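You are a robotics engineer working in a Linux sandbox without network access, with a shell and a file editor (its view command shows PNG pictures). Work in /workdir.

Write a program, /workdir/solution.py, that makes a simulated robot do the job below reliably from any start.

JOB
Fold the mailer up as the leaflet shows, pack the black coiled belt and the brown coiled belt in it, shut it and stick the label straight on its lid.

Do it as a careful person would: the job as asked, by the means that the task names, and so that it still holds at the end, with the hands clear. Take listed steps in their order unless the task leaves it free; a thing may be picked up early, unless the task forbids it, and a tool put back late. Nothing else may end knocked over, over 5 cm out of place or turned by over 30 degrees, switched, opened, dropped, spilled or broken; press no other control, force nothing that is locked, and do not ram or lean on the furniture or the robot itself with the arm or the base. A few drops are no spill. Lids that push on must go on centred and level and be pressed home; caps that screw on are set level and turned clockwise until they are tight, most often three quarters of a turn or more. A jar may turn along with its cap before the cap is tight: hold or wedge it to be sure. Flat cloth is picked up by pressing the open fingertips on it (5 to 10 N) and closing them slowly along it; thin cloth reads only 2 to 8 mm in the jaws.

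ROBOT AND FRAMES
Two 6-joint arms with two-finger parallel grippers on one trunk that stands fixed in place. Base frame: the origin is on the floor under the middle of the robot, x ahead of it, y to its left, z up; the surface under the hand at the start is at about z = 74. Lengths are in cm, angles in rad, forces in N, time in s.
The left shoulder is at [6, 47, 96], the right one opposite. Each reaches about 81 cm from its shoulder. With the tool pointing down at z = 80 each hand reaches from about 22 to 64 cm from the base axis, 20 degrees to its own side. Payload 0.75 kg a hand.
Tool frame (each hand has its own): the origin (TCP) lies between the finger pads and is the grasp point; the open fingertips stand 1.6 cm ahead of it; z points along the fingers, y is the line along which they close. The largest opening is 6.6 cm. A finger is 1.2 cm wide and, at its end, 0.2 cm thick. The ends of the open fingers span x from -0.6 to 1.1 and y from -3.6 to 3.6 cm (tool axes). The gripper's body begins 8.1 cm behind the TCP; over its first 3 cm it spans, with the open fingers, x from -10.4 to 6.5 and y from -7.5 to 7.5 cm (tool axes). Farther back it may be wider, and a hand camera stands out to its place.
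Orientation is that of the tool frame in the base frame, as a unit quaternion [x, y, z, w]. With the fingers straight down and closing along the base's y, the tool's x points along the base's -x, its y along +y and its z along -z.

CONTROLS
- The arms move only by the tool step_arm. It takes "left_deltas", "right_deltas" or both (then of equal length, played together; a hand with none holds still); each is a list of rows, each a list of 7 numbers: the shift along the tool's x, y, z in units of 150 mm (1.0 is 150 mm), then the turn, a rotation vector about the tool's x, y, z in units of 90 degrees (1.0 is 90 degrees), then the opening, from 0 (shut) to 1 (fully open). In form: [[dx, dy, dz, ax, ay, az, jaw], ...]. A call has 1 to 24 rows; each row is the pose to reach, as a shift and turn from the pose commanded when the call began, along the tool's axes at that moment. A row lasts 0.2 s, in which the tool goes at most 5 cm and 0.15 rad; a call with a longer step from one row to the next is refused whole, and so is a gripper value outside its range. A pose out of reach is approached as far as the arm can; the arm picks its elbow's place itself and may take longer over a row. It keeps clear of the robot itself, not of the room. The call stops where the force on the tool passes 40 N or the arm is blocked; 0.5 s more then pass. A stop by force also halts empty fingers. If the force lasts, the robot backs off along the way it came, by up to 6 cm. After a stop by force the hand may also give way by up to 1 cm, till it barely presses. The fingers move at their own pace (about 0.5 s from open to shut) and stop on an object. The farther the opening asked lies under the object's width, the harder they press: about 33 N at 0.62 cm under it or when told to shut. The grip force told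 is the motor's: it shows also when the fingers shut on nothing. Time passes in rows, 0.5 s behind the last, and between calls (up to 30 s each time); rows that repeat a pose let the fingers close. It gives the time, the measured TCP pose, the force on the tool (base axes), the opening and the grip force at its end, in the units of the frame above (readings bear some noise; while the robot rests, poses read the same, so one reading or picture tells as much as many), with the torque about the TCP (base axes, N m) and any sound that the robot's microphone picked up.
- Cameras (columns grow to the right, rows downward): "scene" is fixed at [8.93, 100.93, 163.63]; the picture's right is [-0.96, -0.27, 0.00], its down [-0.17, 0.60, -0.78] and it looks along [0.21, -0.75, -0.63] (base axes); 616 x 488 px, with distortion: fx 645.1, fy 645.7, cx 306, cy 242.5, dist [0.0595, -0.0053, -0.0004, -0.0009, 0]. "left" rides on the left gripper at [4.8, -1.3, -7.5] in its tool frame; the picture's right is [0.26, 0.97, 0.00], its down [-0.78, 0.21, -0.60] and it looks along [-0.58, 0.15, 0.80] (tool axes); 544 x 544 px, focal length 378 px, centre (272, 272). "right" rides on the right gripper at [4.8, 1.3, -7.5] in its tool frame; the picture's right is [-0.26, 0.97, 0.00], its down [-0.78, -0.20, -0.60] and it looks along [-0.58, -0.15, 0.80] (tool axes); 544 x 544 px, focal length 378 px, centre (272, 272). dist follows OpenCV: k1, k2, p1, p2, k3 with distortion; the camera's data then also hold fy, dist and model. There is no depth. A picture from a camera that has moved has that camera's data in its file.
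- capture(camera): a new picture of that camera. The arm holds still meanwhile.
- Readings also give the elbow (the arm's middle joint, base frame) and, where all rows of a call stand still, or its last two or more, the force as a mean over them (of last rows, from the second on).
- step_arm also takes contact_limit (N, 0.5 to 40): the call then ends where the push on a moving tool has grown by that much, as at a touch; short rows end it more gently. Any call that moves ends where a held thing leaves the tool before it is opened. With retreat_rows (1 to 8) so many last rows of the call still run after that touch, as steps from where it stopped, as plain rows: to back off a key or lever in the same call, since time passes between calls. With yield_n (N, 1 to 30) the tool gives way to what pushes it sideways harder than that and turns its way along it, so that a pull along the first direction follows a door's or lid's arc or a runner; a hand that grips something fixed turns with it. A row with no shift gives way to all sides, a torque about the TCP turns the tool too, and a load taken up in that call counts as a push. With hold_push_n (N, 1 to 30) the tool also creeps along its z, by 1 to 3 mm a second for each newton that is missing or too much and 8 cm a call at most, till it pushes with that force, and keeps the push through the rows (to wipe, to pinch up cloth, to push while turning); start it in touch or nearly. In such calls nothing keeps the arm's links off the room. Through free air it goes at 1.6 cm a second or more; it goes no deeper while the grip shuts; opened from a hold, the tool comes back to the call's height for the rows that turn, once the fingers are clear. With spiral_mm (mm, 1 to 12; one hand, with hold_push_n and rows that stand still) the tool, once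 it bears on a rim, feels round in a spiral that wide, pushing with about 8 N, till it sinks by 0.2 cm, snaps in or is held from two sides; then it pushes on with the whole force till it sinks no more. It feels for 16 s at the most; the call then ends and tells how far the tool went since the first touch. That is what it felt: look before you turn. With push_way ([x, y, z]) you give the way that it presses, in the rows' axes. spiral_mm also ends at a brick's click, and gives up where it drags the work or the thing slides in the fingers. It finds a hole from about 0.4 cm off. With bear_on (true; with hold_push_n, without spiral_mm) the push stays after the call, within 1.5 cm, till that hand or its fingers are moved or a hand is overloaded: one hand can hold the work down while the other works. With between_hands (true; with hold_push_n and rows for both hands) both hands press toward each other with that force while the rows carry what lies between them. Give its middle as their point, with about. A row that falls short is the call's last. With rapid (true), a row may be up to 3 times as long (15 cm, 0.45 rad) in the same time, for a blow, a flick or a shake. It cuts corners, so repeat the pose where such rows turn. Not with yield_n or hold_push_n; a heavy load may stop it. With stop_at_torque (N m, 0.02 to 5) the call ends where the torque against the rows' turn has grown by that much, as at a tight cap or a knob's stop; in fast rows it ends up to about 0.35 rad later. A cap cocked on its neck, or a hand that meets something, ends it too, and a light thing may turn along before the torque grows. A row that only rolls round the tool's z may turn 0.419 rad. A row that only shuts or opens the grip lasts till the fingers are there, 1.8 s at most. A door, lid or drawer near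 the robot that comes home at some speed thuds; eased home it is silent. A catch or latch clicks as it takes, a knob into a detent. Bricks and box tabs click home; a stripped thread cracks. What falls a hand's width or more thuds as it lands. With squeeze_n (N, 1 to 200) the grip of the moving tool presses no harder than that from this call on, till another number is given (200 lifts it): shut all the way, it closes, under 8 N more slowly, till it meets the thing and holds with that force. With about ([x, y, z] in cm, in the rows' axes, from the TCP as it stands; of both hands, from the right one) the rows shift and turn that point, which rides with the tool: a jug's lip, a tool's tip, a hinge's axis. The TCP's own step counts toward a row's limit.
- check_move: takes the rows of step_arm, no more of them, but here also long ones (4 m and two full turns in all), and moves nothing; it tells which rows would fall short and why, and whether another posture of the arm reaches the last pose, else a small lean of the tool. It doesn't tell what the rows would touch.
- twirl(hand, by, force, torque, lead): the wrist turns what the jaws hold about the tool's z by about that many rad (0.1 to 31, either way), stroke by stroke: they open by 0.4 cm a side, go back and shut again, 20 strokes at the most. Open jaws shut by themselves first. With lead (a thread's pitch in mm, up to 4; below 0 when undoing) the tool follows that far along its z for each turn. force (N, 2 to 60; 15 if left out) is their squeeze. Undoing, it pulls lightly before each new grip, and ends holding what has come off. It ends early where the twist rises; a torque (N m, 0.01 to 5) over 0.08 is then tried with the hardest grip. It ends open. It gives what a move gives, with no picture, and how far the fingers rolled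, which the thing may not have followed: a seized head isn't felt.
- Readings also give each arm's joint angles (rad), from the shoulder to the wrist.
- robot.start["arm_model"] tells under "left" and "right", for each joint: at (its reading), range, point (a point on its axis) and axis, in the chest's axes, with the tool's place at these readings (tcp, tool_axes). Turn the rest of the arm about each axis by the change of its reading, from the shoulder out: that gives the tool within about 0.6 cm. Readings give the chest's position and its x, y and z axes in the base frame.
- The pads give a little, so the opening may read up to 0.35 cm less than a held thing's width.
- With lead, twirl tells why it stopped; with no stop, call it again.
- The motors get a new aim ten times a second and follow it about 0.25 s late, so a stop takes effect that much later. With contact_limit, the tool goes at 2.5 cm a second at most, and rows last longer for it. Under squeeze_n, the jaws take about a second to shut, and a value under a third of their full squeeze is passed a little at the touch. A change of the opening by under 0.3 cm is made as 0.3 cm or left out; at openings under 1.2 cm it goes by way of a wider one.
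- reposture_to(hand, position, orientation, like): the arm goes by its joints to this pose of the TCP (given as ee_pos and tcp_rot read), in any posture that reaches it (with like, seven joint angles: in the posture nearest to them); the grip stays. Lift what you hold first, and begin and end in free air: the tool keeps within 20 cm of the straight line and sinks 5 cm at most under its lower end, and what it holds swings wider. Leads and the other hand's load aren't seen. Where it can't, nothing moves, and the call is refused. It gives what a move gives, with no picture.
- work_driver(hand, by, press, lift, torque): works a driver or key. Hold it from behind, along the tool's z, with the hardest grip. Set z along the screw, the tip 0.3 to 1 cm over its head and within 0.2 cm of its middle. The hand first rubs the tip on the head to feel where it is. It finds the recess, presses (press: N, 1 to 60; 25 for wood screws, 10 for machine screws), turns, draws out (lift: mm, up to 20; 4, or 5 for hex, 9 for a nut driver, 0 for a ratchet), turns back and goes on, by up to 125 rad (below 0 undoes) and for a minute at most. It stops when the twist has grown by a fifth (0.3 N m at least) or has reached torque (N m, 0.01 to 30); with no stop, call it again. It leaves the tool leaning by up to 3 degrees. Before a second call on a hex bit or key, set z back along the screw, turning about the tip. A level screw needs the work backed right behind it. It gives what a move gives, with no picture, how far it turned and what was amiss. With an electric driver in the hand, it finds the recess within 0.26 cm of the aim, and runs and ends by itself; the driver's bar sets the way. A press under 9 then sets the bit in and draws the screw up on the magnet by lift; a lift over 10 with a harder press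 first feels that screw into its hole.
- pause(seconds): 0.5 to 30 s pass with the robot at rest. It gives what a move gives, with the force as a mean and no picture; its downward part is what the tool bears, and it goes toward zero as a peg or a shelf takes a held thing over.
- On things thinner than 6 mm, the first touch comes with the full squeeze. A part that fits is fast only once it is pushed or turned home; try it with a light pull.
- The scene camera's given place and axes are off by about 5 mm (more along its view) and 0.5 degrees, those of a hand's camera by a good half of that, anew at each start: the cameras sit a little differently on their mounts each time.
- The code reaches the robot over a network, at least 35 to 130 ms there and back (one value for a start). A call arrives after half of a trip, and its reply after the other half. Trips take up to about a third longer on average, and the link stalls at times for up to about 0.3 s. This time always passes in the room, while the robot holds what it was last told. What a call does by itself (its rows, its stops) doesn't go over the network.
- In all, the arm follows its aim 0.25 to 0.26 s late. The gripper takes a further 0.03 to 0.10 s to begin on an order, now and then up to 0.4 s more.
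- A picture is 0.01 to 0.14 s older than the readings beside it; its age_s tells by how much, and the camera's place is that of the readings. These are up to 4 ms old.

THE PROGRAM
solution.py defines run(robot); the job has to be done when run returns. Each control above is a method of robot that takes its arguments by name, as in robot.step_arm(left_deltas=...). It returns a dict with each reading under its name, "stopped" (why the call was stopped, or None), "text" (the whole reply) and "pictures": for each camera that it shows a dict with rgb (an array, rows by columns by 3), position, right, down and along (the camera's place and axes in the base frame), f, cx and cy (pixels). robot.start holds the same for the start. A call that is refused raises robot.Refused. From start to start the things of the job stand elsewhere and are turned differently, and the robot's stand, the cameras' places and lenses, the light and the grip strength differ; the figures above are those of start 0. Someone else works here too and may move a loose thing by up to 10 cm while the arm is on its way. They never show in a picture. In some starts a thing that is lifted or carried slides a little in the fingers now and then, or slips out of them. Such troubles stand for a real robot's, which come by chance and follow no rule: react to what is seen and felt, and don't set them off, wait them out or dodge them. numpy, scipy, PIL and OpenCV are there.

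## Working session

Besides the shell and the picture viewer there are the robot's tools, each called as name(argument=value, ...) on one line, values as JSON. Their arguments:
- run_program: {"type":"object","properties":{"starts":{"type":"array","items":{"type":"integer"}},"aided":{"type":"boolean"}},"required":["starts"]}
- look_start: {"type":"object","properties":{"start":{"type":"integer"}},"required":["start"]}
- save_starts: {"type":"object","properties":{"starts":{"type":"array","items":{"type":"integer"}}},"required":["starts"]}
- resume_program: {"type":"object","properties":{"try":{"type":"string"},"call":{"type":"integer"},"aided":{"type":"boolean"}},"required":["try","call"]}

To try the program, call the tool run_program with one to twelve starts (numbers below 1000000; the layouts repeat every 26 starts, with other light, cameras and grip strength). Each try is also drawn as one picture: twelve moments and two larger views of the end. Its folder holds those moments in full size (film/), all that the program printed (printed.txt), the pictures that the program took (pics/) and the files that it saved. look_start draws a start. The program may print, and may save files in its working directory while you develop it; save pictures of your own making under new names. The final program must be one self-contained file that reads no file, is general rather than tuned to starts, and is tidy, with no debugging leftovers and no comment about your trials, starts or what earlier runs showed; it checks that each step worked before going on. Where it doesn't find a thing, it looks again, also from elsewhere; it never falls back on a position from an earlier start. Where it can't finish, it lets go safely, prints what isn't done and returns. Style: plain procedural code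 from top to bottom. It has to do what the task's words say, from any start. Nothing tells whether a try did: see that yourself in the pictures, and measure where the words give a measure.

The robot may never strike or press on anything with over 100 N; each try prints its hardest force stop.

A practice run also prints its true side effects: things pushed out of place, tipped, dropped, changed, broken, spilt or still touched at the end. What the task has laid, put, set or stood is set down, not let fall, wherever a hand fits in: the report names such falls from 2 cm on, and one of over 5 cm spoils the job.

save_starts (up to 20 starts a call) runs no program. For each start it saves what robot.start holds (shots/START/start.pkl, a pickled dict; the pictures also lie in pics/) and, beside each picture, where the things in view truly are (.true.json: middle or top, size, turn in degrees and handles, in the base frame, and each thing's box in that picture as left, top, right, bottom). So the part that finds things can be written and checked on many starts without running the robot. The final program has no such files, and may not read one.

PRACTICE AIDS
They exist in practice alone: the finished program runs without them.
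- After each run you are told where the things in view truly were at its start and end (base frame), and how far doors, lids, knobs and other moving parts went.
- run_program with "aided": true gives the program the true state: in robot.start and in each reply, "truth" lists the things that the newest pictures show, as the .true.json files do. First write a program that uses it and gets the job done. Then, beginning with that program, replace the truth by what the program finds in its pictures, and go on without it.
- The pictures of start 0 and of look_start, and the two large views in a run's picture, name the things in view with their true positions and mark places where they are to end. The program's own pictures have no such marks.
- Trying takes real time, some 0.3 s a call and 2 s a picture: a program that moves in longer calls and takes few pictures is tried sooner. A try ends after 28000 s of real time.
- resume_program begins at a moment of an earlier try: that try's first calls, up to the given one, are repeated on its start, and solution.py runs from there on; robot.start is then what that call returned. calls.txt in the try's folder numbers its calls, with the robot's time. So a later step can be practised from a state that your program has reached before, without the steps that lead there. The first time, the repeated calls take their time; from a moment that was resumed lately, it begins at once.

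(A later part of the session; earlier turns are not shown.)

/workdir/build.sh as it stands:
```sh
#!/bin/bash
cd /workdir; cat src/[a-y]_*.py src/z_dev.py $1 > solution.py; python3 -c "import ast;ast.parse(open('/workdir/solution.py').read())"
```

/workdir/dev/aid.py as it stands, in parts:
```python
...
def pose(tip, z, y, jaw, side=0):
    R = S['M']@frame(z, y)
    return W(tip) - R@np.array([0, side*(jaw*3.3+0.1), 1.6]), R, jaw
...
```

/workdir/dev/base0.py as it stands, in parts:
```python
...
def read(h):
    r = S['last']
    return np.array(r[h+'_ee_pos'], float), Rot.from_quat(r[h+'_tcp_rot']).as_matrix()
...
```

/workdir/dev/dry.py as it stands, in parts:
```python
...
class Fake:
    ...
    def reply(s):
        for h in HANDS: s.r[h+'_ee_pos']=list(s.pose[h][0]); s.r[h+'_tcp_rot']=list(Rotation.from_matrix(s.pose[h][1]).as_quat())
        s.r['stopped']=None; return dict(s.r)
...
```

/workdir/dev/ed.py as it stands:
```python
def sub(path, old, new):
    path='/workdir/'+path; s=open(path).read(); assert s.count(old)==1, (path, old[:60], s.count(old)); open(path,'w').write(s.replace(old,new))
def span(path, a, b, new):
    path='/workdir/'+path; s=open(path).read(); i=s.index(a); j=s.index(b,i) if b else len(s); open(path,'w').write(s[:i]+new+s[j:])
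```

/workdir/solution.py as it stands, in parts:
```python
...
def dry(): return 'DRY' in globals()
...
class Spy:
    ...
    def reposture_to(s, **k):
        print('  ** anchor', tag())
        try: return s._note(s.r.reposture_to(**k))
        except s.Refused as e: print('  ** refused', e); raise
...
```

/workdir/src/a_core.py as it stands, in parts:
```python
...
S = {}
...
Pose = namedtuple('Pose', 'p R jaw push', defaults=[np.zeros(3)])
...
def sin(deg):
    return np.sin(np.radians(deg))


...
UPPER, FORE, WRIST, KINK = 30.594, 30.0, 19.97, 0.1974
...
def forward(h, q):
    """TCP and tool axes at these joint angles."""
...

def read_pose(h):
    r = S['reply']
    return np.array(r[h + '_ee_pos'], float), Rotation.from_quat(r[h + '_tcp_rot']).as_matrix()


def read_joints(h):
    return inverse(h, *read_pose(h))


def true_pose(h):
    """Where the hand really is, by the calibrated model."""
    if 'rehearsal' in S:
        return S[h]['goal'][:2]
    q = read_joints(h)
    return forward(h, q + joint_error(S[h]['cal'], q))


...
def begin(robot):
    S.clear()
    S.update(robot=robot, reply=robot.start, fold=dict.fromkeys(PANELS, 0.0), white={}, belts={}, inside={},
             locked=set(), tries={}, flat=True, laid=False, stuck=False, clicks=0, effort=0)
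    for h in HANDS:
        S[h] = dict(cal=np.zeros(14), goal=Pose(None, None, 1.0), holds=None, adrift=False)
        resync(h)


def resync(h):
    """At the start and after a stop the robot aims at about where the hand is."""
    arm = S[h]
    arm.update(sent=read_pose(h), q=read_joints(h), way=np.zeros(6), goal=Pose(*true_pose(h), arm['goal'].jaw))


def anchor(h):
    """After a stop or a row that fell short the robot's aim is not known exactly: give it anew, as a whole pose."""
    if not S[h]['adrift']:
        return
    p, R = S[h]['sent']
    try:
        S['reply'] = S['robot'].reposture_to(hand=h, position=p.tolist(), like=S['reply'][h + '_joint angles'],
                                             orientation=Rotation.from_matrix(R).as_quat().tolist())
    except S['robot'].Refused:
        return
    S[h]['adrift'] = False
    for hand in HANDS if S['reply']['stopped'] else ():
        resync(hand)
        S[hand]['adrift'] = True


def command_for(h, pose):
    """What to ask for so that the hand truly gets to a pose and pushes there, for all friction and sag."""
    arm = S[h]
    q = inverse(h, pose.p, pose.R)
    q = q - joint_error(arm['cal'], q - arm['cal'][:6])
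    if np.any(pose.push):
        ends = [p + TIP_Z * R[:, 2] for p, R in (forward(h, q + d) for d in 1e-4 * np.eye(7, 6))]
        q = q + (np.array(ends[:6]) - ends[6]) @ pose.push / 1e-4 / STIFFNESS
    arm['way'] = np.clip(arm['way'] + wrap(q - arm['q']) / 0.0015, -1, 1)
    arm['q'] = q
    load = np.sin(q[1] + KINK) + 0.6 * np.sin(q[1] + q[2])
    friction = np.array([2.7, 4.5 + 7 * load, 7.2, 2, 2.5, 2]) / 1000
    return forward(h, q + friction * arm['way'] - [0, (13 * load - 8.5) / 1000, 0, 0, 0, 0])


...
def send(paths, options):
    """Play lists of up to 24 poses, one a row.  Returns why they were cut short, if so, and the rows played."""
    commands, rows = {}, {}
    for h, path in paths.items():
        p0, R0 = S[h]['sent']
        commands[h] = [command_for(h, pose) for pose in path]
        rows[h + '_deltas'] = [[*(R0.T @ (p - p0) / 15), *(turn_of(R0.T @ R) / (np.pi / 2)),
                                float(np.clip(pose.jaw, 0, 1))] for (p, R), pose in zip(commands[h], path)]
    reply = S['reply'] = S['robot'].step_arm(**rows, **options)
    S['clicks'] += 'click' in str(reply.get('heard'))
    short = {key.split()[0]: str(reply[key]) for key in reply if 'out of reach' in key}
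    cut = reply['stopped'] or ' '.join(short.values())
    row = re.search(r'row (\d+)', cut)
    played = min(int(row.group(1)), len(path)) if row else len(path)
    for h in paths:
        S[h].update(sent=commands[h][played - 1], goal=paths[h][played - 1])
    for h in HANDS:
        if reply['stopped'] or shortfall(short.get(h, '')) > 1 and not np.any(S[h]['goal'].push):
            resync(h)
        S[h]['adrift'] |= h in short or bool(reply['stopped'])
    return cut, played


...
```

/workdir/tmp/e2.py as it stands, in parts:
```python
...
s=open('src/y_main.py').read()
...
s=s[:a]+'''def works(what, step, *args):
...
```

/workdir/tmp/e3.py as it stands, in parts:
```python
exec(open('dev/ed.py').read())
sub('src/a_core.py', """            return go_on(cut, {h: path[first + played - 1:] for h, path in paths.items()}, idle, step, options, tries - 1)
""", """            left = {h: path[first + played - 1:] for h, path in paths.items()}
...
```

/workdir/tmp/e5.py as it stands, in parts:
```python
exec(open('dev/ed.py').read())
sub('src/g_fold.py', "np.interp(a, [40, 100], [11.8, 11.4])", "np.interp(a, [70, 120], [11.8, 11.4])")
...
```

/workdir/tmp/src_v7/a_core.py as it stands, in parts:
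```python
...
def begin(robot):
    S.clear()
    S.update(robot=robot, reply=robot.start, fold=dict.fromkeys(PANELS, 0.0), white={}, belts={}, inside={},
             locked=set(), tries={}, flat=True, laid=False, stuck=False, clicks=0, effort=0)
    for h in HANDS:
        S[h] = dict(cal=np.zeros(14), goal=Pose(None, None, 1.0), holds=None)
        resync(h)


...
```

```bash
cd /workdir && python3 - <<'E'
exec(open('dev/ed.py').read())
p='src/a_core.py'
sub(p,'''holds=None, adrift=False)
''','''holds=None)
''')
sub(p,'''def resync(h):
    """At the start and after a stop the robot aims at about where the hand is."""
    arm = S[h]
    arm.update(sent=read_pose(h), q=read_joints(h), way=np.zeros(6), goal=Pose(*true_pose(h), arm['goal'].jaw))
''','''def resync(h):
    """At the start and after a stop the robot aims at about where the hand is."""
    q = read_joints(h)
    S[h].update(sent=forward(h, q - sag(q)), q=q, way=np.zeros(6), goal=Pose(*true_pose(h), S[h]['goal'].jaw),
                adrift=True)
''')
sub(p,'''    """After a stop or a row that fell short the robot's aim is not known exactly: give it anew, as a whole pose."""''',
'''    """Where the robot's aim is not known exactly, as after a stop or a row that fell short, give it anew as a whole."""''')
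sub(p,'''        resync(hand)
        S[hand]['adrift'] = True
''','''        resync(hand)
''')
sub(p,'''        S[h]['adrift'] |= h in short or bool(reply['stopped'])
''','''        S[h]['adrift'] |= h in short
''')
sub(p,'''    load = np.sin(q[1] + KINK) + 0.6 * np.sin(q[1] + q[2])
    friction = np.array([2.7, 4.5 + 7 * load, 7.2, 2, 2.5, 2]) / 1000
    return forward(h, q + friction * arm['way'] - [0, (13 * load - 8.5) / 1000, 0, 0, 0, 0])
''','''    friction = np.array([2.7, 4.5 + 7 * shoulder_load(q), 7.2, 2, 2.5, 2]) / 1000
    return forward(h, q + friction * arm['way'] - sag(q))
''')
sub(p,'''def read_pose(h):
''','''def shoulder_load(q):
    return np.sin(q[1] + KINK) + 0.6 * np.sin(q[1] + q[2])


def sag(q):
    """How far the joints hang below their aim."""
    return np.array([0, 3.3 + 13 * shoulder_load(q), 5.5, 0, 0, 0]) / 1000


def read_pose(h):
''')
E
awk 'length>120' src/[a-y]*.py; grep -n "reposture\|def step_arm" -A6 dev/dry*.py | head -60; cat dev/alldry.sh; cat dev/full.py; cat dev/sum.sh
```

```text
    note('lags', *[to_box(S[h]['goal'].p) - to_box(true_pose(h)[0]) for h in HANDS], *[S[h]['goal'].push for h in HANDS])
dev/dry.py:11:    def step_arm(s,**k):
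dev/dry.py-12-        s.calls+=1
dev/dry.py-13-        for h in HANDS:
dev/dry.py-14-            rows=k.get(h+'_deltas')
dev/dry.py-15-            if rows:
dev/dry.py-16-                p,R=s.pose[h]; a=np.array(rows); b=np.vstack([np.zeros(7),a]); Q=Rotation.from_rotvec(b[:,3:6]*np.pi/2)
dev/dry.py-17-                if np.linalg.norm(np.diff(b[:,:3],axis=0),axis=1).max()*15>5 or (Q[:-1].inv()*Q[1:]).magnitude().max()>0.15: warn('REFUSED',h)
#!/bin/bash
cd /workdir; export OMP_NUM_THREADS=1 OPENBLAS_NUM_THREADS=1; mkdir -p tmp/dry
L=${@:-$(seq 0 25)}
printf '%s\n' $L | xargs -P 2 -I{} sh -c 'python3 dev/dry.py {} -v > tmp/dry/{}.txt 2>&1'
python3 dev/drysum.py $L
_run = run
def run(robot):
    try: _run(robot)
    except Trouble as e: print('TROUBLE', e)
    finally: dump()
#!/bin/bash
cd /workdir/runs; for d in $1_start*; do echo == ${d#*start} $(grep "    label \[" $d/out.txt | tail -1); grep -E "Trying|\*\*|tilt [2-9]|tilt 1[0-9]|Giving" $d/out.txt | grep -v click | cut -c1-140 | head -${2:-6}; done
```

```bash
cd /workdir && sed -n 1,45p dev/dry.py | cut -c1-240; grep -n "travel\|move(" src/c_setup.py | head -20
```

```text
"""dry run of the whole job on an ideal robot: python3 dev/dry.py LAYOUT... [-v]"""
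exec(open('/workdir/dev/lib.py').read())
DRY=True; LAY=pickle.load(open('/workdir/tmp/layouts.pkl','rb')); VERBOSE='-v' in sys.argv
class Fake:
    class Refused(Exception): pass
    def __init__(s,k):
        s.r=pickle.load(open('/workdir/shots/%d/start.pkl'%k,'rb')); s.pose={h:park_pose(h)[:2] for h in HANDS}; s.start=s.reply(); s.calls=0
    def reply(s):
        for h in HANDS: s.r[h+'_ee_pos']=list(s.pose[h][0]); s.r[h+'_tcp_rot']=list(Rotation.from_matrix(s.pose[h][1]).as_quat())
        s.r['stopped']=None; return dict(s.r)
    def step_arm(s,**k):
        s.calls+=1
        for h in HANDS:
            rows=k.get(h+'_deltas')
            if rows:
                p,R=s.pose[h]; a=np.array(rows); b=np.vstack([np.zeros(7),a]); Q=Rotation.from_rotvec(b[:,3:6]*np.pi/2)
                if np.linalg.norm(np.diff(b[:,:3],axis=0),axis=1).max()*15>5 or (Q[:-1].inv()*Q[1:]).magnitude().max()>0.15: warn('REFUSED',h)
                s.pose[h]=(p+R@a[-1,:3]*15,R@Q[-1].as_matrix()); s.r[h+'_finger_gap']=5.1 if abs(a[-1,6]-0.65)<1e-6 else a[-1,6]*6.59; n=len(a)
        s.r['time_s']+=0.2*n+0.6; return {**s.reply(), **({'heard':'click'} if 'press_side' in tag(5) else {})}
    def pause(s,seconds): s.r['time_s']+=seconds; return s.reply()
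def command_for(h,pose): return pose.p,pose.R
def look(name): S['pics']=S.get('pics',0)+1; return None
def find_belts(views): return dict(S['belts'])
def check_path(h,path):
    t=tag(9); pts=np.array([hand_points(p) for p in path[::-1][::2]]); P=np.array([p.p for p in path]); R=np.array([p.R for p in path])
    sl=slack(h,P,R)
    if sl.min()<0.02: i=sl.argmin(); warn('SLACK',h,round(sl.min(),2),P[i],inverse(h,P[i],R[i]))
    g=hand_gap(pts)
    if g.min()<0.7 and not ('label' in t and 'travel' not in t): warn('ROOM',h,round(g.min(),1),pts[np.unravel_index(g.argmin(),g.shape)])
    g=cKDTree(hand_points(S[OTHER[h]]['goal'])).query(pts,distance_upper_bound=3)[0]
    if g.min()<0.9: warn('HANDS',h,round(g.min(),1))
    if 'travel' in t:
        g=cKDTree(mailer_points()).query(pts,distance_upper_bound=3)[0]
        if g.min()<0.6: i=np.unravel_index(g.argmin(),g.shape); warn('BOX',h,round(g.min(),1),'row',len(path)-2*i[0],'of',len(path),to_box(pts[i]))
    g=room_gap(mailer_points())
    if g.min()<min(0.3,S['g0']-0.3) and 'carry' in t: warn('CARD','',round(g.min(),1),mailer_points()[g.argmin()])
_print=print
def print(*a,**k):
    if VERBOSE or not str(a[0]).startswith('  >>'): _print(*a,**k)
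def look_around(): S.update(copy.deepcopy(LAY[K])); map_room(); S['g0']=room_gap(mailer_points()).min()
_move_belt=move_belt
def move_belt(colour,place):
    a=S['belts'][colour]; _move_belt(colour,place); print('  >> belt',a,S['belts'][colour])
def find_buckle(view,place): return None
def fit_label(views,middle,axes,ranges): return np.zeros(4)
178:            move(step=4, **{h: viewing_pose(target, 44, (lean[0], s * lean[1]), 0)})
180:        move(step=4, **{h: park_pose(h)})
220:            move(step=4, **{h: pose})
222:        move(step=4, **{h: park_pose(h)})
```

```bash
cd /workdir && python3 - <<'E'
exec(open('dev/ed.py').read())
sub('dev/dry.py','''    def pause(s,seconds)''','''    def reposture_to(s,hand,position,orientation,like): s.pose[hand]=(np.array(position),Rotation.from_quat(orientation).as_matrix()); return s.reply()
    def pause(s,seconds)''')
sub('dev/sum.sh','grep -v click','grep -v "click\\|anchor"')
E
dev/alldry.sh 2 16 | cut -c1-200 | tail; ./build.sh dev/full.py && python3 -c "import ast;ast.parse(open('solution.py').read())"
```

```text
2 ROr lift_side_wall/scoop/touch_down 0.60 x1 ** anchor anchor/reposture_to ** anchor anchor/reposture_to
16  ** anchor anchor/reposture_to ** anchor anchor/reposture_to
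```

run_program(starts=[288,314,328,329,330,331,315,317,321,327,332,336], aided=true)

```text
start 288: the program ran to its end; ended at 1547 s after 570 calls; force stops 0; side effects: none; picture: runs/098_start288/film.png
truly, at the start (base frame, cm): mailer middle [25.0, 2.1, 74.1], turned -92.0 degrees; coiled belt middle [50.4, 24.0, 74.9], turned 82.0 degrees; mailer inside top [25.4, 2.1, 74.3], turned -92.0 degrees; coiled belt middle [40.7, 21.7, 74.9], turned 128.0 degrees; label middle [32.5, -27.9, 81.5], turned -67.0 degrees; coiled belt middle [38.4, 35.8, 74.9], turned -130.0 degrees; mailer left lid wing middle [41.4, 11.4, 74.1], turned to 0.0 degrees (shut 90.0, open 0.0); mailer left back ear middle [33.3, 12.6, 74.1], turned to 0.0 degrees (shut 90.0, open 0.0); mailer right outer wall middle [24.6, -9.7, 74.1], turned to -0.0 degrees (shut 90.0, open 0.0); mailer right back ear middle [32.6, -8.9, 74.1], turned to 0.0 degrees (shut 90.0, open 0.0); mailer right wall top middle [24.5, -13.0, 74.1], turned to -0.0 degrees (shut 90.0, open 0.0); mailer left inner wall middle [25.6, 20.4, 74.1], turned to -0.0 degrees (shut 90.0, open 0.0); mailer right inner wall middle [24.4, -16.2, 74.1], turned to -0.0 degrees (shut 90.0, open 0.0); mailer left wall top middle [25.5, 17.2, 74.1], turned to -0.0 degrees (shut 90.0, open 0.0); mailer right front ear middle [16.7, -8.4, 74.1], turned to -0.0 degrees (shut 90.0, open 0.0); mailer back wall middle [33.1, 1.8, 74.1], turned to -0.0 degrees (shut 90.0, open 0.0)
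truly, at the end (base frame, cm): mailer middle [42.0, 6.1, 74.1], turned -64.0 degrees; label middle [42.7, 3.3, 80.0], turned -63.0 degrees; label feeder middle [36.5, -26.2, 77.7], turned -67.0 degrees; coiled belt middle [38.4, 35.8, 74.9], turned -130.0 degrees; mailer left wall top middle [38.3, 13.8, 80.1], turned to 88.8 degrees (shut 90.0, open 0.0); mailer left outer wall middle [38.2, 14.1, 77.1], turned to 89.5 degrees (shut 90.0, open 0.0); mailer left lid wing middle [39.0, 12.8, 77.7], turned to 99.7 degrees (shut 90.0, open 0.0); mailer lid middle [42.0, 6.1, 79.8], turned to 91.5 degrees (shut 90.0, open 0.0); mailer front wall middle [37.3, 3.8, 77.1], turned to 89.3 degrees (shut 90.0, open 0.0); mailer tuck flap middle [37.6, 4.0, 77.0], turned to 88.1 degrees (shut 90.0, open 0.0); mailer back wall middle [46.6, 8.3, 77.1], turned to 91.2 degrees (shut 90.0, open 0.0); mailer right wall top middle [45.7, -1.6, 80.0], turned to 94.8 degrees (shut 90.0, open 0.0)
truly, parts that move: mailer left lid wing turns from 90 (shut) to 0 (open) degrees: 0 at the start, 0 to 167.6 on the way, 99.7 at the end; mailer left back ear turns from 90 (shut) to 0 (open) degrees: 0 at the start, -68.2 to 147.7 on the way, 89.5 at the end; mailer right outer wall turns from 90 (shut) to 0 (open) degrees: -0 at the start, -11 to 90.4 on the way, 89.6 at the end; mailer right back ear turns from 90 (shut) to 0 (open) degrees: 0 at the start, -17.6 to 150.2 on the way, 89.5 at the end; mailer right wall top turns from 90 (shut) to 0 (open) degrees: -0 at the start, -0.3 to 99 on the way, 94.8 at the end; mailer left inner wall turns from 90 (shut) to 0 (open) degrees: -0 at the start, -0 to 110.1 on the way, 90.5 at the end; mailer right inner wall turns from 90 (shut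) to 0 (open) degrees: -0 at the start, -0 to 109.2 on the way, 84.5 at the end; mailer left wall top turns from 90 (shut) to 0 (open) degrees: -0 at the start, -0.9 to 96.8 on the way, 88.8 at the end

start 314: the program ran to its end; ended at 1488 s after 550 calls; force stops 0; side effects: none; picture: runs/098_start314/film.png
truly, at the start (base frame, cm): mailer middle [25.0, 2.1, 74.1], turned -92.0 degrees; coiled belt middle [50.4, 24.0, 74.9], turned 82.0 degrees; mailer inside top [25.4, 2.1, 74.3], turned -92.0 degrees; coiled belt middle [40.7, 21.7, 74.9], turned 128.0 degrees; label middle [32.5, -27.9, 81.5], turned -67.0 degrees; mailer right back ear middle [32.6, -8.9, 74.1], turned to 0.0 degrees (shut 90.0, open 0.0); label feeder middle [36.4, -26.2, 77.7], turned -67.0 degrees; mailer right lid wing middle [40.7, -8.2, 74.1], turned to 0.0 degrees (shut 90.0, open 0.0); mailer right outer wall middle [24.6, -9.7, 74.1], turned to -0.0 degrees (shut 90.0, open 0.0); mailer right wall top middle [24.5, -13.0, 74.1], turned to -0.0 degrees (shut 90.0, open 0.0); mailer right inner wall middle [24.4, -16.2, 74.1], turned to -0.0 degrees (shut 90.0, open 0.0); mailer back wall middle [33.1, 1.9, 74.1], turned to -0.0 degrees (shut 90.0, open 0.0); mailer lid middle [41.0, 1.6, 74.1], turned to -0.0 degrees (shut 90.0, open 0.0); mailer left back ear middle [33.3, 12.6, 74.1], turned to 0.0 degrees (shut 90.0, open 0.0); mailer right front ear middle [16.7, -8.4, 74.1], turned to -0.0 degrees (shut 90.0, open 0.0); mailer left wall top middle [25.5, 17.2, 74.1], turned to -0.0 degrees (shut 90.0, open 0.0)
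truly, at the end (base frame, cm): label middle [43.6, 4.8, 80.0], turned -73.0 degrees; label feeder middle [36.5, -26.2, 77.7], turned -67.0 degrees; coiled belt middle [38.4, 35.8, 74.9], turned -130.0 degrees; mailer left wall top middle [40.9, 15.5, 80.0], turned to 93.8 degrees (shut 90.0, open 0.0); mailer left outer wall middle [40.8, 15.8, 77.1], turned to 89.5 degrees (shut 90.0, open 0.0); mailer left lid wing middle [41.3, 14.4, 77.7], turned to 99.7 degrees (shut 90.0, open 0.0); mailer lid middle [43.3, 7.3, 79.8], turned to 91.5 degrees (shut 90.0, open 0.0); mailer front wall middle [38.3, 5.8, 77.1], turned to 89.3 degrees (shut 90.0, open 0.0); mailer tuck flap middle [38.5, 5.9, 77.0], turned to 88.1 degrees (shut 90.0, open 0.0); mailer back wall middle [48.1, 8.7, 77.1], turned to 91.2 degrees (shut 90.0, open 0.0)
truly, parts that move: mailer right back ear turns from 90 (shut) to 0 (open) degrees: 0 at the start, -16.4 to 151.8 on the way, 89.5 at the end; mailer right lid wing turns from 90 (shut) to 0 (open) degrees: 0 at the start, -0.5 to 166.3 on the way, 98.4 at the end; mailer right outer wall turns from 90 (shut) to 0 (open) degrees: -0 at the start, -10.1 to 90.4 on the way, 89.6 at the end; mailer right wall top turns from 90 (shut) to 0 (open) degrees: -0 at the start, -0.4 to 99.2 on the way, 94.5 at the end; mailer right inner wall turns from 90 (shut) to 0 (open) degrees: -0 at the start, -0 to 110.1 on the way, 84.8 at the end; mailer back wall turns from 90 (shut) to 0 (open) degrees: -0 at the start, -0 to 143.5 on the way, 91.2 at the end; mailer lid turns from 90 (shut) to 0 (open) degrees: -0 at the start, -8.8 to 91.5 on the way, 91.5 at the end; mailer left back ear turns from 90 (shut) to 0 (open) degrees: 0 at the start,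 -68 to 148.2 on the way, 89.5 at the end

start 328: the program ran to its end; ended at 1524 s after 555 calls; force stops 0; side effects: none; picture: runs/098_start328/film.png
truly, at the start (base frame, cm): mailer middle [33.0, -4.0, 74.1], turned -86.0 degrees; coiled belt middle [28.6, 34.5, 74.9], turned 44.0 degrees; mailer inside top [33.4, -4.0, 74.3], turned -86.0 degrees; coiled belt middle [37.9, 41.9, 74.9], turned 134.0 degrees; label middle [45.4, -30.7, 81.5], turned -123.0 degrees; coiled belt middle [43.4, 30.8, 74.9], turned -130.0 degrees; mailer front wall middle [25.0, -4.5, 74.1], turned to 0.0 degrees (shut 90.0, open 0.0); mailer right front ear middle [25.7, -15.2, 74.1], turned to -0.0 degrees (shut 90.0, open 0.0); mailer left inner wall middle [31.8, 14.2, 74.1], turned to -0.0 degrees (shut 90.0, open 0.0); mailer right outer wall middle [33.8, -15.8, 74.1], turned to -0.0 degrees (shut 90.0, open 0.0); mailer left front ear middle [24.4, 6.2, 74.1], turned to -0.0 degrees (shut 90.0, open 0.0); mailer back wall middle [41.1, -3.5, 74.1], turned to -0.0 degrees (shut 90.0, open 0.0); mailer left outer wall middle [32.3, 7.8, 74.1], turned to -0.0 degrees (shut 90.0, open 0.0); mailer left wall top middle [32.1, 11.0, 74.1], turned to -0.0 degrees (shut 90.0, open 0.0); mailer right wall top middle [34.0, -19.1, 74.1], turned to -0.0 degrees (shut 90.0, open 0.0); mailer right back ear middle [41.6, -14.2, 74.1], turned to 0.0 degrees (shut 90.0, open 0.0)
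truly, at the end (base frame, cm): label middle [42.1, 6.4, 80.0], turned -73.0 degrees; mailer left wall top middle [39.3, 17.3, 80.0], turned to 93.6 degrees (shut 90.0, open 0.0); coiled belt middle [43.4, 30.8, 74.9], turned -130.0 degrees; mailer left outer wall middle [39.2, 17.6, 77.1], turned to 89.5 degrees (shut 90.0, open 0.0); label feeder middle [49.0, -33.0, 77.7], turned -123.0 degrees; mailer left lid wing middle [39.7, 16.2, 77.7], turned to 97.7 degrees (shut 90.0, open 0.0); mailer lid middle [41.7, 9.1, 79.8], turned to 91.5 degrees (shut 90.0, open 0.0); mailer front wall middle [36.7, 7.6, 77.1], turned to 89.3 degrees (shut 90.0, open 0.0); mailer tuck flap middle [37.0, 7.7, 77.0], turned to 88.1 degrees (shut 90.0, open 0.0); mailer back wall middle [46.6, 10.5, 77.1], turned to 91.2 degrees (shut 90.0, open 0.0); mailer right wall top middle [44.1, 0.9, 80.0], turned to 94.7 degrees (shut 90.0, open 0.0)
truly, parts that move: mailer front wall turns from 90 (shut) to 0 (open) degrees: 0 at the start, 0 to 146 on the way, 89.3 at the end; mailer right front ear turns from 90 (shut) to 0 (open) degrees: -0 at the start, -26.7 to 132.4 on the way, 89.4 at the end; mailer left inner wall turns from 90 (shut) to 0 (open) degrees: -0 at the start, -0.1 to 110 on the way, 85.7 at the end; mailer right outer wall turns from 90 (shut) to 0 (open) degrees: -0 at the start, -9.2 to 90.7 on the way, 89.6 at the end; mailer left front ear turns from 90 (shut) to 0 (open) degrees: -0 at the start, -26.7 to 142.7 on the way, 89.4 at the end; mailer back wall turns from 90 (shut) to 0 (open) degrees: -0 at the start, -0 to 143.3 on the way, 91.2 at the end; mailer left outer wall turns from 90 (shut) to 0 (open) degrees: -0 at the start, -1.1 to 90.5 on the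 way, 89.5 at the end; mailer left wall top turns from 90 (shut) to 0 (open) degrees: -0 at the start, -0.4 to 95.9 on the way, 93.6 at the end

start 329: the program ran to its end; ended at 1494 s after 547 calls; force stops 0; side effects: none; picture: runs/098_start329/film.png
truly, at the start (base frame, cm): mailer middle [37.1, 8.1, 74.1], turned -119.0 degrees; coiled belt middle [60.0, 22.9, 74.9], turned 76.0 degrees; mailer inside top [37.4, 7.9, 74.3], turned -119.0 degrees; coiled belt middle [52.8, 40.4, 74.9], turned 120.0 degrees; label middle [32.7, -28.8, 81.5], turned -76.0 degrees; mailer left inner wall middle [45.8, 24.1, 74.1], turned to -0.0 degrees (shut 90.0, open 0.0); mailer left wall top middle [44.3, 21.3, 74.1], turned to -0.0 degrees (shut 90.0, open 0.0); mailer left outer wall middle [42.7, 18.4, 74.1], turned to -0.0 degrees (shut 90.0, open 0.0); mailer left front ear middle [35.2, 21.3, 74.1], turned to -0.0 degrees (shut 90.0, open 0.0); coiled belt middle [43.4, 40.8, 74.9], turned -130.0 degrees; mailer right wall top middle [29.8, -5.2, 74.1], turned to -0.0 degrees (shut 90.0, open 0.0); mailer right inner wall middle [28.3, -8.0, 74.1], turned to -0.0 degrees (shut 90.0, open 0.0); mailer right back ear middle [38.9, -5.2, 74.1], turned to 0.0 degrees (shut 90.0, open 0.0); mailer right outer wall middle [31.4, -2.3, 74.1], turned to -0.0 degrees (shut 90.0, open 0.0); mailer left back ear middle [49.2, 13.7, 74.1], turned to 0.0 degrees (shut 90.0, open 0.0); mailer right lid wing middle [46.4, -8.3, 74.1], turned to 0.0 degrees (shut 90.0, open 0.0)
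truly, at the end (base frame, cm): label middle [41.5, 3.4, 80.0], turned -73.0 degrees; label feeder middle [36.9, -27.7, 77.7], turned -76.0 degrees; coiled belt middle [43.4, 40.8, 74.9], turned -130.0 degrees; mailer left wall top middle [39.0, 14.3, 80.0], turned to 93.6 degrees (shut 90.0, open 0.0); mailer left outer wall middle [38.9, 14.6, 77.1], turned to 89.5 degrees (shut 90.0, open 0.0); mailer left lid wing middle [39.5, 13.2, 77.7], turned to 99.8 degrees (shut 90.0, open 0.0); mailer lid middle [41.3, 6.1, 79.8], turned to 91.5 degrees (shut 90.0, open 0.0); mailer front wall middle [36.3, 4.7, 77.1], turned to 89.2 degrees (shut 90.0, open 0.0); mailer tuck flap middle [36.6, 4.8, 77.0], turned to 88.1 degrees (shut 90.0, open 0.0); mailer back wall middle [46.2, 7.5, 77.1], turned to 91.2 degrees (shut 90.0, open 0.0); mailer right wall top middle [43.6, -2.1, 80.0], turned to 94.8 degrees (shut 90.0, open 0.0)
truly, parts that move: mailer left inner wall turns from 90 (shut) to 0 (open) degrees: -0 at the start, -0.1 to 110.2 on the way, 85.7 at the end; mailer left wall top turns from 90 (shut) to 0 (open) degrees: -0 at the start, -0.1 to 98.3 on the way, 93.6 at the end; mailer left outer wall turns from 90 (shut) to 0 (open) degrees: -0 at the start, -1.1 to 90.6 on the way, 89.5 at the end; mailer left front ear turns from 90 (shut) to 0 (open) degrees: -0 at the start, -27.5 to 144 on the way, 89.4 at the end; mailer right wall top turns from 90 (shut) to 0 (open) degrees: -0 at the start, -1 to 99.2 on the way, 94.8 at the end; mailer right inner wall turns from 90 (shut) to 0 (open) degrees: -0 at the start, -0 to 109.6 on the way, 84.5 at the end; mailer right back ear turns from 90 (shut) to 0 (open) degrees: 0 at the start, -17.5 to 151.2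 on the way, 89.5 at the end; mailer right outer wall turns from 90 (shut) to 0 (open) degrees: -0 at the start, -11.4 to 90.4 on the way, 89.6 at the end

start 330: the program ran to its end; ended at 1534 s after 564 calls; force stops 1, the hardest at 40 N; side effects: none; picture: runs/098_start330/film.png
truly, at the start (base frame, cm): mailer middle [33.5, 2.5, 74.1], turned -117.0 degrees; coiled belt middle [32.3, 29.9, 74.9], turned 158.0 degrees; mailer inside top [33.9, 2.3, 74.3], turned -117.0 degrees; coiled belt middle [44.1, 48.6, 74.9], turned -51.0 degrees; label middle [54.1, -31.7, 81.5], turned -80.0 degrees; mailer right back ear middle [35.8, -10.7, 74.1], turned to 0.0 degrees (shut 90.0, open 0.0); mailer right outer wall middle [28.2, -8.1, 74.1], turned to -0.0 degrees (shut 90.0, open 0.0); mailer right wall top middle [26.8, -11.0, 74.1], turned to -0.0 degrees (shut 90.0, open 0.0); mailer right inner wall middle [25.3, -13.9, 74.1], turned to -0.0 degrees (shut 90.0, open 0.0); mailer right lid wing middle [43.5, -13.5, 74.1], turned to 0.0 degrees (shut 90.0, open 0.0); mailer back wall middle [40.8, -1.2, 74.1], turned to -0.0 degrees (shut 90.0, open 0.0); mailer right front ear middle [21.6, -3.6, 74.1], turned to -0.0 degrees (shut 90.0, open 0.0); mailer lid middle [47.9, -4.7, 74.1], turned to -0.0 degrees (shut 90.0, open 0.0); mailer front wall middle [26.3, 6.1, 74.1], turned to 0.0 degrees (shut 90.0, open 0.0); mailer tuck flap middle [54.6, -8.1, 74.1], turned to -0.0 degrees (shut 90.0, open 0.0); mailer left back ear middle [45.5, 8.5, 74.1], turned to 0.0 degrees (shut 90.0, open 0.0)
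truly, at the end (base frame, cm): label middle [43.0, 5.6, 80.0], turned -71.0 degrees; coiled belt middle [43.4, 35.8, 74.9], turned -130.0 degrees; mailer left wall top middle [39.7, 16.4, 80.1], turned to 90.2 degrees (shut 90.0, open 0.0); mailer left outer wall middle [39.6, 16.7, 77.1], turned to 89.5 degrees (shut 90.0, open 0.0); mailer left inner wall middle [39.9, 16.0, 77.2], turned to 89.1 degrees (shut 90.0, open 0.0); mailer left lid wing middle [40.2, 15.4, 77.7], turned to 96.7 degrees (shut 90.0, open 0.0); mailer lid middle [42.6, 8.4, 79.8], turned to 91.5 degrees (shut 90.0, open 0.0); label feeder middle [58.3, -31.0, 77.7], turned -80.0 degrees; mailer front wall middle [37.7, 6.6, 77.1], turned to 89.3 degrees (shut 90.0, open 0.0); mailer tuck flap middle [38.0, 6.7, 77.0], turned to 88.1 degrees (shut 90.0, open 0.0); mailer back wall middle [47.4, 10.0, 77.1], turned to 91.2 degrees (shut 90.0, open 0.0)
truly, parts that move: mailer right back ear turns from 90 (shut) to 0 (open) degrees: 0 at the start, -18.7 to 151.4 on the way, 89.5 at the end; mailer right outer wall turns from 90 (shut) to 0 (open) degrees: -0 at the start, -13.1 to 90.5 on the way, 89.5 at the end; mailer right wall top turns from 90 (shut) to 0 (open) degrees: -0 at the start, -0.6 to 99.6 on the way, 92.4 at the end; mailer right inner wall turns from 90 (shut) to 0 (open) degrees: -0 at the start, -0 to 109 on the way, 86.9 at the end; mailer right lid wing turns from 90 (shut) to 0 (open) degrees: 0 at the start, -0.6 to 166.1 on the way, 98.8 at the end; mailer back wall turns from 90 (shut) to 0 (open) degrees: -0 at the start, -0 to 144.4 on the way, 91.2 at the end; mailer right front ear turns from 90 (shut) to 0 (open) degrees: -0 at the start, -25.6 to 138 on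 the way, 89.4 at the end; mailer lid turns from 90 (shut) to 0 (open) degrees: -0 at the start, -8.6 to 91.5 on the way, 91.5 at the end

start 331: the program ran to its end; ended at 1630 s after 600 calls; force stops 0; side effects: none; picture: runs/098_start331/film.png
truly, at the start (base frame, cm): mailer middle [35.6, 20.2, 74.1], turned -107.0 degrees; coiled belt middle [63.9, 28.4, 74.9], turned -149.0 degrees; mailer inside top [36.0, 20.1, 74.3], turned -107.0 degrees; coiled belt middle [64.5, 38.2, 74.9], turned 26.0 degrees; label middle [49.4, -21.5, 81.5], turned -126.0 degrees; coiled belt middle [48.4, 40.8, 74.9], turned -130.0 degrees; mailer left inner wall middle [40.9, 37.7, 74.1], turned to -0.0 degrees (shut 90.0, open 0.0); mailer left wall top middle [40.0, 34.6, 74.1], turned to -0.0 degrees (shut 90.0, open 0.0); mailer left outer wall middle [39.0, 31.5, 74.1], turned to -0.0 degrees (shut 90.0, open 0.0); mailer left back ear middle [46.3, 28.1, 74.1], turned to 0.0 degrees (shut 90.0, open 0.0); mailer left front ear middle [31.1, 32.8, 74.1], turned to -0.0 degrees (shut 90.0, open 0.0); mailer left lid wing middle [53.8, 24.9, 74.1], turned to 0.0 degrees (shut 90.0, open 0.0); mailer back wall middle [43.3, 17.8, 74.1], turned to -0.0 degrees (shut 90.0, open 0.0); mailer right inner wall middle [30.2, 2.7, 74.1], turned to -0.0 degrees (shut 90.0, open 0.0); mailer right wall top middle [31.2, 5.8, 74.1], turned to -0.0 degrees (shut 90.0, open 0.0); mailer right outer wall middle [32.1, 8.9, 74.1], turned to -0.0 degrees (shut 90.0, open 0.0)
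truly, at the end (base frame, cm): label middle [41.4, 6.7, 80.0], turned -73.0 degrees; mailer left wall top middle [38.4, 17.3, 80.0], turned to 93.6 degrees (shut 90.0, open 0.0); mailer left outer wall middle [38.3, 17.6, 77.1], turned to 89.5 degrees (shut 90.0, open 0.0); mailer left lid wing middle [38.9, 16.3, 77.7], turned to 97.1 degrees (shut 90.0, open 0.0); coiled belt middle [48.4, 40.8, 74.9], turned -130.0 degrees; label feeder middle [52.9, -24.0, 77.7], turned -126.0 degrees; mailer lid middle [41.0, 9.2, 79.8], turned to 91.5 degrees (shut 90.0, open 0.0); mailer front wall middle [36.0, 7.6, 77.1], turned to 89.2 degrees (shut 90.0, open 0.0); mailer tuck flap middle [36.3, 7.7, 77.0], turned to 88.1 degrees (shut 90.0, open 0.0); mailer back wall middle [45.8, 10.7, 77.1], turned to 91.2 degrees (shut 90.0, open 0.0); mailer right wall top middle [43.6, 1.0, 80.0], turned to 94.5 degrees (shut 90.0, open 0.0)
truly, parts that move: mailer left inner wall turns from 90 (shut) to 0 (open) degrees: -0 at the start, -0.2 to 109.6 on the way, 85.7 at the end; mailer left wall top turns from 90 (shut) to 0 (open) degrees: -0 at the start, -0.9 to 94.9 on the way, 93.6 at the end; mailer left outer wall turns from 90 (shut) to 0 (open) degrees: -0 at the start, -1.7 to 90.6 on the way, 89.5 at the end; mailer left back ear turns from 90 (shut) to 0 (open) degrees: 0 at the start, -67.5 to 145.2 on the way, 89.5 at the end; mailer left front ear turns from 90 (shut) to 0 (open) degrees: -0 at the start, -20.4 to 139.5 on the way, 89.4 at the end; mailer left lid wing turns from 90 (shut) to 0 (open) degrees: 0 at the start, 0 to 163.3 on the way, 97.1 at the end; mailer back wall turns from 90 (shut) to 0 (open) degrees: -0 at the start, -0 to 102.7 on the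 way, 91.2 at the end; mailer right inner wall turns from 90 (shut) to 0 (open) degrees: -0 at the start, -0 to 110.3 on the way, 84.8 at the end

start 315: the program ran to its end; ended at 1624 s after 608 calls; force stops 0; side effects: none; picture: runs/098_start315/film.png
truly, at the start (base frame, cm): mailer middle [34.5, -0.2, 74.1], turned -122.0 degrees; coiled belt middle [57.8, 29.9, 74.9], turned -177.0 degrees; mailer inside top [34.8, -0.4, 74.3], turned -122.0 degrees; coiled belt middle [34.8, 22.9, 74.9], turned 113.0 degrees; label middle [34.4, -30.5, 81.5], turned -71.0 degrees; mailer right back ear middle [35.6, -13.5, 74.1], turned to 0.0 degrees (shut 90.0, open 0.0); mailer right outer wall middle [28.3, -10.2, 74.1], turned to -0.0 degrees (shut 90.0, open 0.0); mailer right wall top middle [26.5, -13.0, 74.1], turned to -0.0 degrees (shut 90.0, open 0.0); mailer left front ear middle [33.4, 13.2, 74.1], turned to -0.0 degrees (shut 90.0, open 0.0); mailer right inner wall middle [24.8, -15.7, 74.1], turned to -0.0 degrees (shut 90.0, open 0.0); label feeder middle [38.5, -29.1, 77.7], turned -71.0 degrees; mailer right lid wing middle [42.9, -17.0, 74.1], turned to 0.0 degrees (shut 90.0, open 0.0); mailer back wall middle [41.4, -4.4, 74.1], turned to -0.0 degrees (shut 90.0, open 0.0); mailer right front ear middle [22.1, -5.1, 74.1], turned to -0.0 degrees (shut 90.0, open 0.0); mailer left outer wall middle [40.7, 9.9, 74.1], turned to -0.0 degrees (shut 90.0, open 0.0); mailer left wall top middle [42.4, 12.7, 74.1], turned to -0.0 degrees (shut 90.0, open 0.0)
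truly, at the end (base frame, cm): label middle [42.7, 5.9, 80.0], turned -75.0 degrees; label feeder middle [38.5, -29.1, 77.7], turned -71.0 degrees; coiled belt middle [43.4, 35.8, 74.9], turned -130.0 degrees; mailer left wall top middle [40.3, 16.9, 80.0], turned to 91.5 degrees (shut 90.0, open 0.0); mailer left outer wall middle [40.2, 17.2, 77.1], turned to 89.5 degrees (shut 90.0, open 0.0); mailer left lid wing middle [40.7, 15.9, 77.7], turned to 96.9 degrees (shut 90.0, open 0.0); mailer lid middle [42.6, 8.7, 79.8], turned to 91.5 degrees (shut 90.0, open 0.0); mailer front wall middle [37.5, 7.3, 77.1], turned to 89.2 degrees (shut 90.0, open 0.0); mailer tuck flap middle [37.8, 7.4, 77.0], turned to 88.1 degrees (shut 90.0, open 0.0); mailer back wall middle [47.4, 10.0, 77.1], turned to 91.2 degrees (shut 90.0, open 0.0); mailer right wall top middle [44.8, 0.5, 80.0], turned to 94.7 degrees (shut 90.0, open 0.0)
truly, parts that move: mailer right back ear turns from 90 (shut) to 0 (open) degrees: 0 at the start, -17.8 to 152.4 on the way, 89.5 at the end; mailer right outer wall turns from 90 (shut) to 0 (open) degrees: -0 at the start, -12.3 to 90.4 on the way, 89.6 at the end; mailer right wall top turns from 90 (shut) to 0 (open) degrees: -0 at the start, -0.4 to 98.9 on the way, 94.7 at the end; mailer left front ear turns from 90 (shut) to 0 (open) degrees: -0 at the start, -22.1 to 140 on the way, 89.4 at the end; mailer right inner wall turns from 90 (shut) to 0 (open) degrees: -0 at the start, -0 to 109.1 on the way, 84.5 at the end; mailer right lid wing turns from 90 (shut) to 0 (open) degrees: 0 at the start, -0.2 to 166.4 on the way, 98.9 at the end; mailer back wall turns from 90 (shut) to 0 (open) degrees: -0 at the start, -0 to 144.1 on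 the way, 91.2 at the end; mailer right front ear turns from 90 (shut) to 0 (open) degrees: -0 at the start, -22.1 to 133.8 on the way, 89.4 at the end

start 317: the program ran to its end; ended at 1517 s after 564 calls; force stops 0; side effects: none; picture: runs/098_start317/film.png
truly, at the start (base frame, cm): mailer middle [34.6, -2.6, 74.1], turned -73.0 degrees; coiled belt middle [48.4, 22.2, 74.9], turned 87.0 degrees; mailer inside top [35.0, -2.4, 74.3], turned -73.0 degrees; coiled belt middle [68.5, 34.0, 74.9], turned 136.0 degrees; label middle [54.5, -35.3, 81.5], turned -95.0 degrees; mailer right outer wall middle [38.0, -13.9, 74.1], turned to -0.0 degrees (shut 90.0, open 0.0); mailer right front ear middle [30.0, -15.1, 74.1], turned to -0.0 degrees (shut 90.0, open 0.0); mailer right wall top middle [38.9, -17.0, 74.1], turned to -0.0 degrees (shut 90.0, open 0.0); mailer front wall middle [26.8, -4.9, 74.1], turned to 0.0 degrees (shut 90.0, open 0.0); mailer right inner wall middle [39.8, -20.1, 74.1], turned to -0.0 degrees (shut 90.0, open 0.0); mailer right back ear middle [45.3, -10.6, 74.1], turned to 0.0 degrees (shut 90.0, open 0.0); mailer back wall middle [42.3, -0.2, 74.1], turned to -0.0 degrees (shut 90.0, open 0.0); mailer left front ear middle [23.9, 5.4, 74.1], turned to -0.0 degrees (shut 90.0, open 0.0); mailer right lid wing middle [52.8, -7.4, 74.1], turned to 0.0 degrees (shut 90.0, open 0.0); mailer left outer wall middle [31.2, 8.7, 74.1], turned to -0.0 degrees (shut 90.0, open 0.0); mailer lid middle [49.9, 2.1, 74.1], turned to -0.0 degrees (shut 90.0, open 0.0)
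truly, at the end (base frame, cm): label middle [43.2, 4.9, 80.0], turned -77.0 degrees; mailer left wall top middle [41.1, 15.9, 80.1], turned to 85.5 degrees (shut 90.0, open 0.0); mailer left outer wall middle [41.0, 16.2, 77.1], turned to 89.5 degrees (shut 90.0, open 0.0); coiled belt middle [48.4, 30.8, 74.9], turned -130.0 degrees; mailer left inner wall middle [41.1, 15.5, 77.2], turned to 93.8 degrees (shut 90.0, open 0.0); mailer left lid wing middle [41.4, 14.8, 77.7], turned to 98.2 degrees (shut 90.0, open 0.0); mailer lid middle [42.9, 7.6, 79.8], turned to 91.5 degrees (shut 90.0, open 0.0); label feeder middle [58.8, -35.7, 77.7], turned -95.0 degrees; mailer front wall middle [37.8, 6.4, 77.1], turned to 89.2 degrees (shut 90.0, open 0.0); mailer tuck flap middle [38.1, 6.5, 77.0], turned to 88.1 degrees (shut 90.0, open 0.0); mailer back wall middle [47.9, 8.7, 77.1], turned to 91.2 degrees (shut 90.0, open 0.0); mailer right wall top middle [44.8, -0.8, 80.0], turned to 94.8 degrees (shut 90.0, open 0.0)
truly, parts that move: mailer right outer wall turns from 90 (shut) to 0 (open) degrees: -0 at the start, -10.6 to 90.4 on the way, 89.6 at the end; mailer right front ear turns from 90 (shut) to 0 (open) degrees: -0 at the start, -24.6 to 138.5 on the way, 89.4 at the end; mailer right wall top turns from 90 (shut) to 0 (open) degrees: -0 at the start, -1 to 99.4 on the way, 94.8 at the end; mailer front wall turns from 90 (shut) to 0 (open) degrees: 0 at the start, 0 to 145.3 on the way, 89.2 at the end; mailer right inner wall turns from 90 (shut) to 0 (open) degrees: -0 at the start, -0 to 109.7 on the way, 84.5 at the end; mailer right back ear turns from 90 (shut) to 0 (open) degrees: 0 at the start, -17.5 to 152.6 on the way, 89.5 at the end;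 mailer back wall turns from 90 (shut) to 0 (open) degrees: -0 at the start, -0 to 143.9 on the way, 91.2 at the end; mailer left front ear turns from 90 (shut) to 0 (open) degrees: -0 at the start, -24.6 to 142.3 on the way, 89.4 at the end

start 321: the program ran to its end; ended at 1555 s after 578 calls; force stops 0; side effects: none; picture: runs/098_start321/film.png
truly, at the start (base frame, cm): mailer middle [35.7, 5.9, 74.1], turned -94.0 degrees; coiled belt middle [58.0, 30.3, 74.9], turned -62.0 degrees; mailer inside top [36.1, 5.9, 74.3], turned -94.0 degrees; coiled belt middle [61.2, 15.0, 74.9], turned -19.0 degrees; label middle [32.1, -29.2, 81.5], turned -97.0 degrees; mailer right inner wall middle [34.6, -12.3, 74.1], turned to -0.0 degrees (shut 90.0, open 0.0); mailer right wall top middle [34.8, -9.1, 74.1], turned to -0.0 degrees (shut 90.0, open 0.0); mailer right outer wall middle [35.0, -5.9, 74.1], turned to -0.0 degrees (shut 90.0, open 0.0); mailer right front ear middle [27.1, -4.3, 74.1], turned to -0.0 degrees (shut 90.0, open 0.0); mailer left front ear middle [28.4, 17.1, 74.1], turned to -0.0 degrees (shut 90.0, open 0.0); mailer left outer wall middle [36.5, 17.7, 74.1], turned to -0.0 degrees (shut 90.0, open 0.0); label feeder middle [36.4, -29.7, 77.7], turned -97.0 degrees; mailer right back ear middle [43.0, -5.3, 74.1], turned to 0.0 degrees (shut 90.0, open 0.0); mailer left wall top middle [36.7, 21.0, 74.1], turned to -0.0 degrees (shut 90.0, open 0.0); mailer front wall middle [27.7, 6.4, 74.1], turned to 0.0 degrees (shut 90.0, open 0.0); mailer left inner wall middle [36.9, 24.2, 74.1], turned to -0.0 degrees (shut 90.0, open 0.0)
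truly, at the end (base frame, cm): label middle [42.3, 5.5, 80.0], turned -68.0 degrees; label feeder middle [36.4, -29.7, 77.7], turned -97.0 degrees; coiled belt middle [43.4, 30.8, 74.9], turned -130.0 degrees; mailer left wall top middle [38.7, 15.9, 80.0], turned to 93.3 degrees (shut 90.0, open 0.0); mailer left outer wall middle [38.6, 16.2, 77.1], turned to 89.5 degrees (shut 90.0, open 0.0); mailer left inner wall middle [38.9, 15.5, 77.1], turned to 86.0 degrees (shut 90.0, open 0.0); mailer left lid wing middle [39.2, 15.0, 77.7], turned to 94.3 degrees (shut 90.0, open 0.0); mailer lid middle [41.8, 7.9, 79.8], turned to 91.5 degrees (shut 90.0, open 0.0); mailer front wall middle [37.0, 6.1, 77.1], turned to 89.3 degrees (shut 90.0, open 0.0); mailer tuck flap middle [37.2, 6.2, 77.0], turned to 88.1 degrees (shut 90.0, open 0.0); mailer back wall middle [46.5, 9.8, 77.1], turned to 91.2 degrees (shut 90.0, open 0.0); floor fan vanes middle [37.6, 77.2, 99.0], turned to 0.0 degrees (shut 0.0, open 180.0)
truly, parts that move: mailer right inner wall turns from 90 (shut) to 0 (open) degrees: -0 at the start, -0 to 110.3 on the way, 85.2 at the end; mailer right wall top turns from 90 (shut) to 0 (open) degrees: -0 at the start, -0.7 to 99.3 on the way, 94.1 at the end; mailer right outer wall turns from 90 (shut) to 0 (open) degrees: -0 at the start, -9.1 to 90.5 on the way, 89.6 at the end; mailer right front ear turns from 90 (shut) to 0 (open) degrees: -0 at the start, -13.9 to 132.5 on the way, 89.4 at the end; mailer left front ear turns from 90 (shut) to 0 (open) degrees: -0 at the start, -13.9 to 138.3 on the way, 89.4 at the end; mailer left outer wall turns from 90 (shut) to 0 (open) degrees: -0 at the start, -1 to 91.7 on the way, 89.5 at the end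; mailer right back ear turns from 90 (shut) to 0 (open) degrees: 0 at the start, -16.7 to 152.8 on the way, 89.5 at the end; mailer left wall top turns from 90 (shut) to 0 (open) degrees: -0 at the start, -0.1 to 94.9 on the way, 93.3 at the end

start 327: the program ran to its end; ended at 1742 s after 638 calls; force stops 0; side effects: none; picture: runs/098_start327/film.png
truly, at the start (base frame, cm): mailer middle [29.9, 9.2, 74.1], turned -71.0 degrees; coiled belt middle [27.8, 47.3, 74.9], turned -160.0 degrees; mailer inside top [30.3, 9.3, 74.3], turned -71.0 degrees; coiled belt middle [56.6, 23.1, 74.9], turned 23.0 degrees; label middle [37.6, -23.8, 81.5], turned -61.0 degrees; mailer right front ear middle [25.8, -3.5, 74.1], turned to -0.0 degrees (shut 90.0, open 0.0); mailer right outer wall middle [33.7, -2.0, 74.1], turned to -0.0 degrees (shut 90.0, open 0.0); mailer right wall top middle [34.8, -5.1, 74.1], turned to -0.0 degrees (shut 90.0, open 0.0); coiled belt middle [43.4, 40.8, 74.9], turned -130.0 degrees; mailer right inner wall middle [35.8, -8.1, 74.1], turned to -0.0 degrees (shut 90.0, open 0.0); mailer front wall middle [22.2, 6.6, 74.1], turned to 0.0 degrees (shut 90.0, open 0.0); mailer left lid wing middle [41.9, 23.7, 74.1], turned to 0.0 degrees (shut 90.0, open 0.0); mailer right back ear middle [40.9, 1.6, 74.1], turned to 0.0 degrees (shut 90.0, open 0.0); mailer left back ear middle [33.9, 21.9, 74.1], turned to 0.0 degrees (shut 90.0, open 0.0); mailer left inner wall middle [24.0, 26.5, 74.1], turned to -0.0 degrees (shut 90.0, open 0.0); mailer left wall top middle [25.0, 23.5, 74.1], turned to -0.0 degrees (shut 90.0, open 0.0)
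truly, at the end (base frame, cm): label middle [42.7, 4.8, 80.0], turned -71.0 degrees; coiled belt middle [43.4, 40.8, 74.9], turned -130.0 degrees; mailer left wall top middle [39.4, 15.5, 80.0], turned to 92.6 degrees (shut 90.0, open 0.0); label feeder middle [41.3, -21.7, 77.7], turned -61.0 degrees; mailer left outer wall middle [39.3, 15.8, 77.1], turned to 89.5 degrees (shut 90.0, open 0.0); mailer left lid wing middle [39.9, 14.5, 77.7], turned to 99.0 degrees (shut 90.0, open 0.0); mailer lid middle [42.3, 7.5, 79.8], turned to 91.5 degrees (shut 90.0, open 0.0); mailer front wall middle [37.4, 5.7, 77.1], turned to 89.2 degrees (shut 90.0, open 0.0); mailer tuck flap middle [37.7, 5.8, 77.0], turned to 88.1 degrees (shut 90.0, open 0.0); mailer back wall middle [47.1, 9.2, 77.1], turned to 91.2 degrees (shut 90.0, open 0.0)
truly, parts that move: mailer right front ear turns from 90 (shut) to 0 (open) degrees: -0 at the start, -27.5 to 129.6 on the way, 89.4 at the end; mailer right outer wall turns from 90 (shut) to 0 (open) degrees: -0 at the start, -9.8 to 90.4 on the way, 89.6 at the end; mailer right wall top turns from 90 (shut) to 0 (open) degrees: -0 at the start, -0.8 to 99.2 on the way, 94.8 at the end; mailer right inner wall turns from 90 (shut) to 0 (open) degrees: -0 at the start, -0.1 to 109.3 on the way, 84.5 at the end; mailer front wall turns from 90 (shut) to 0 (open) degrees: 0 at the start, 0 to 146.2 on the way, 89.2 at the end; mailer left lid wing turns from 90 (shut) to 0 (open) degrees: 0 at the start, 0 to 166.5 on the way, 99 at the end; mailer right back ear turns from 90 (shut) to 0 (open) degrees: 0 at the start, -16.4 to 153.1 on the way, 89.5 at the end; mailer left back ear turns from 90 (shut) to 0 (open) degrees: 0 at the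 start, -68.7 to 146.2 on the way, 89.5 at the end

start 332: the program ran to its end; ended at 1494 s after 547 calls; force stops 0; side effects: none; picture: runs/098_start332/film.png
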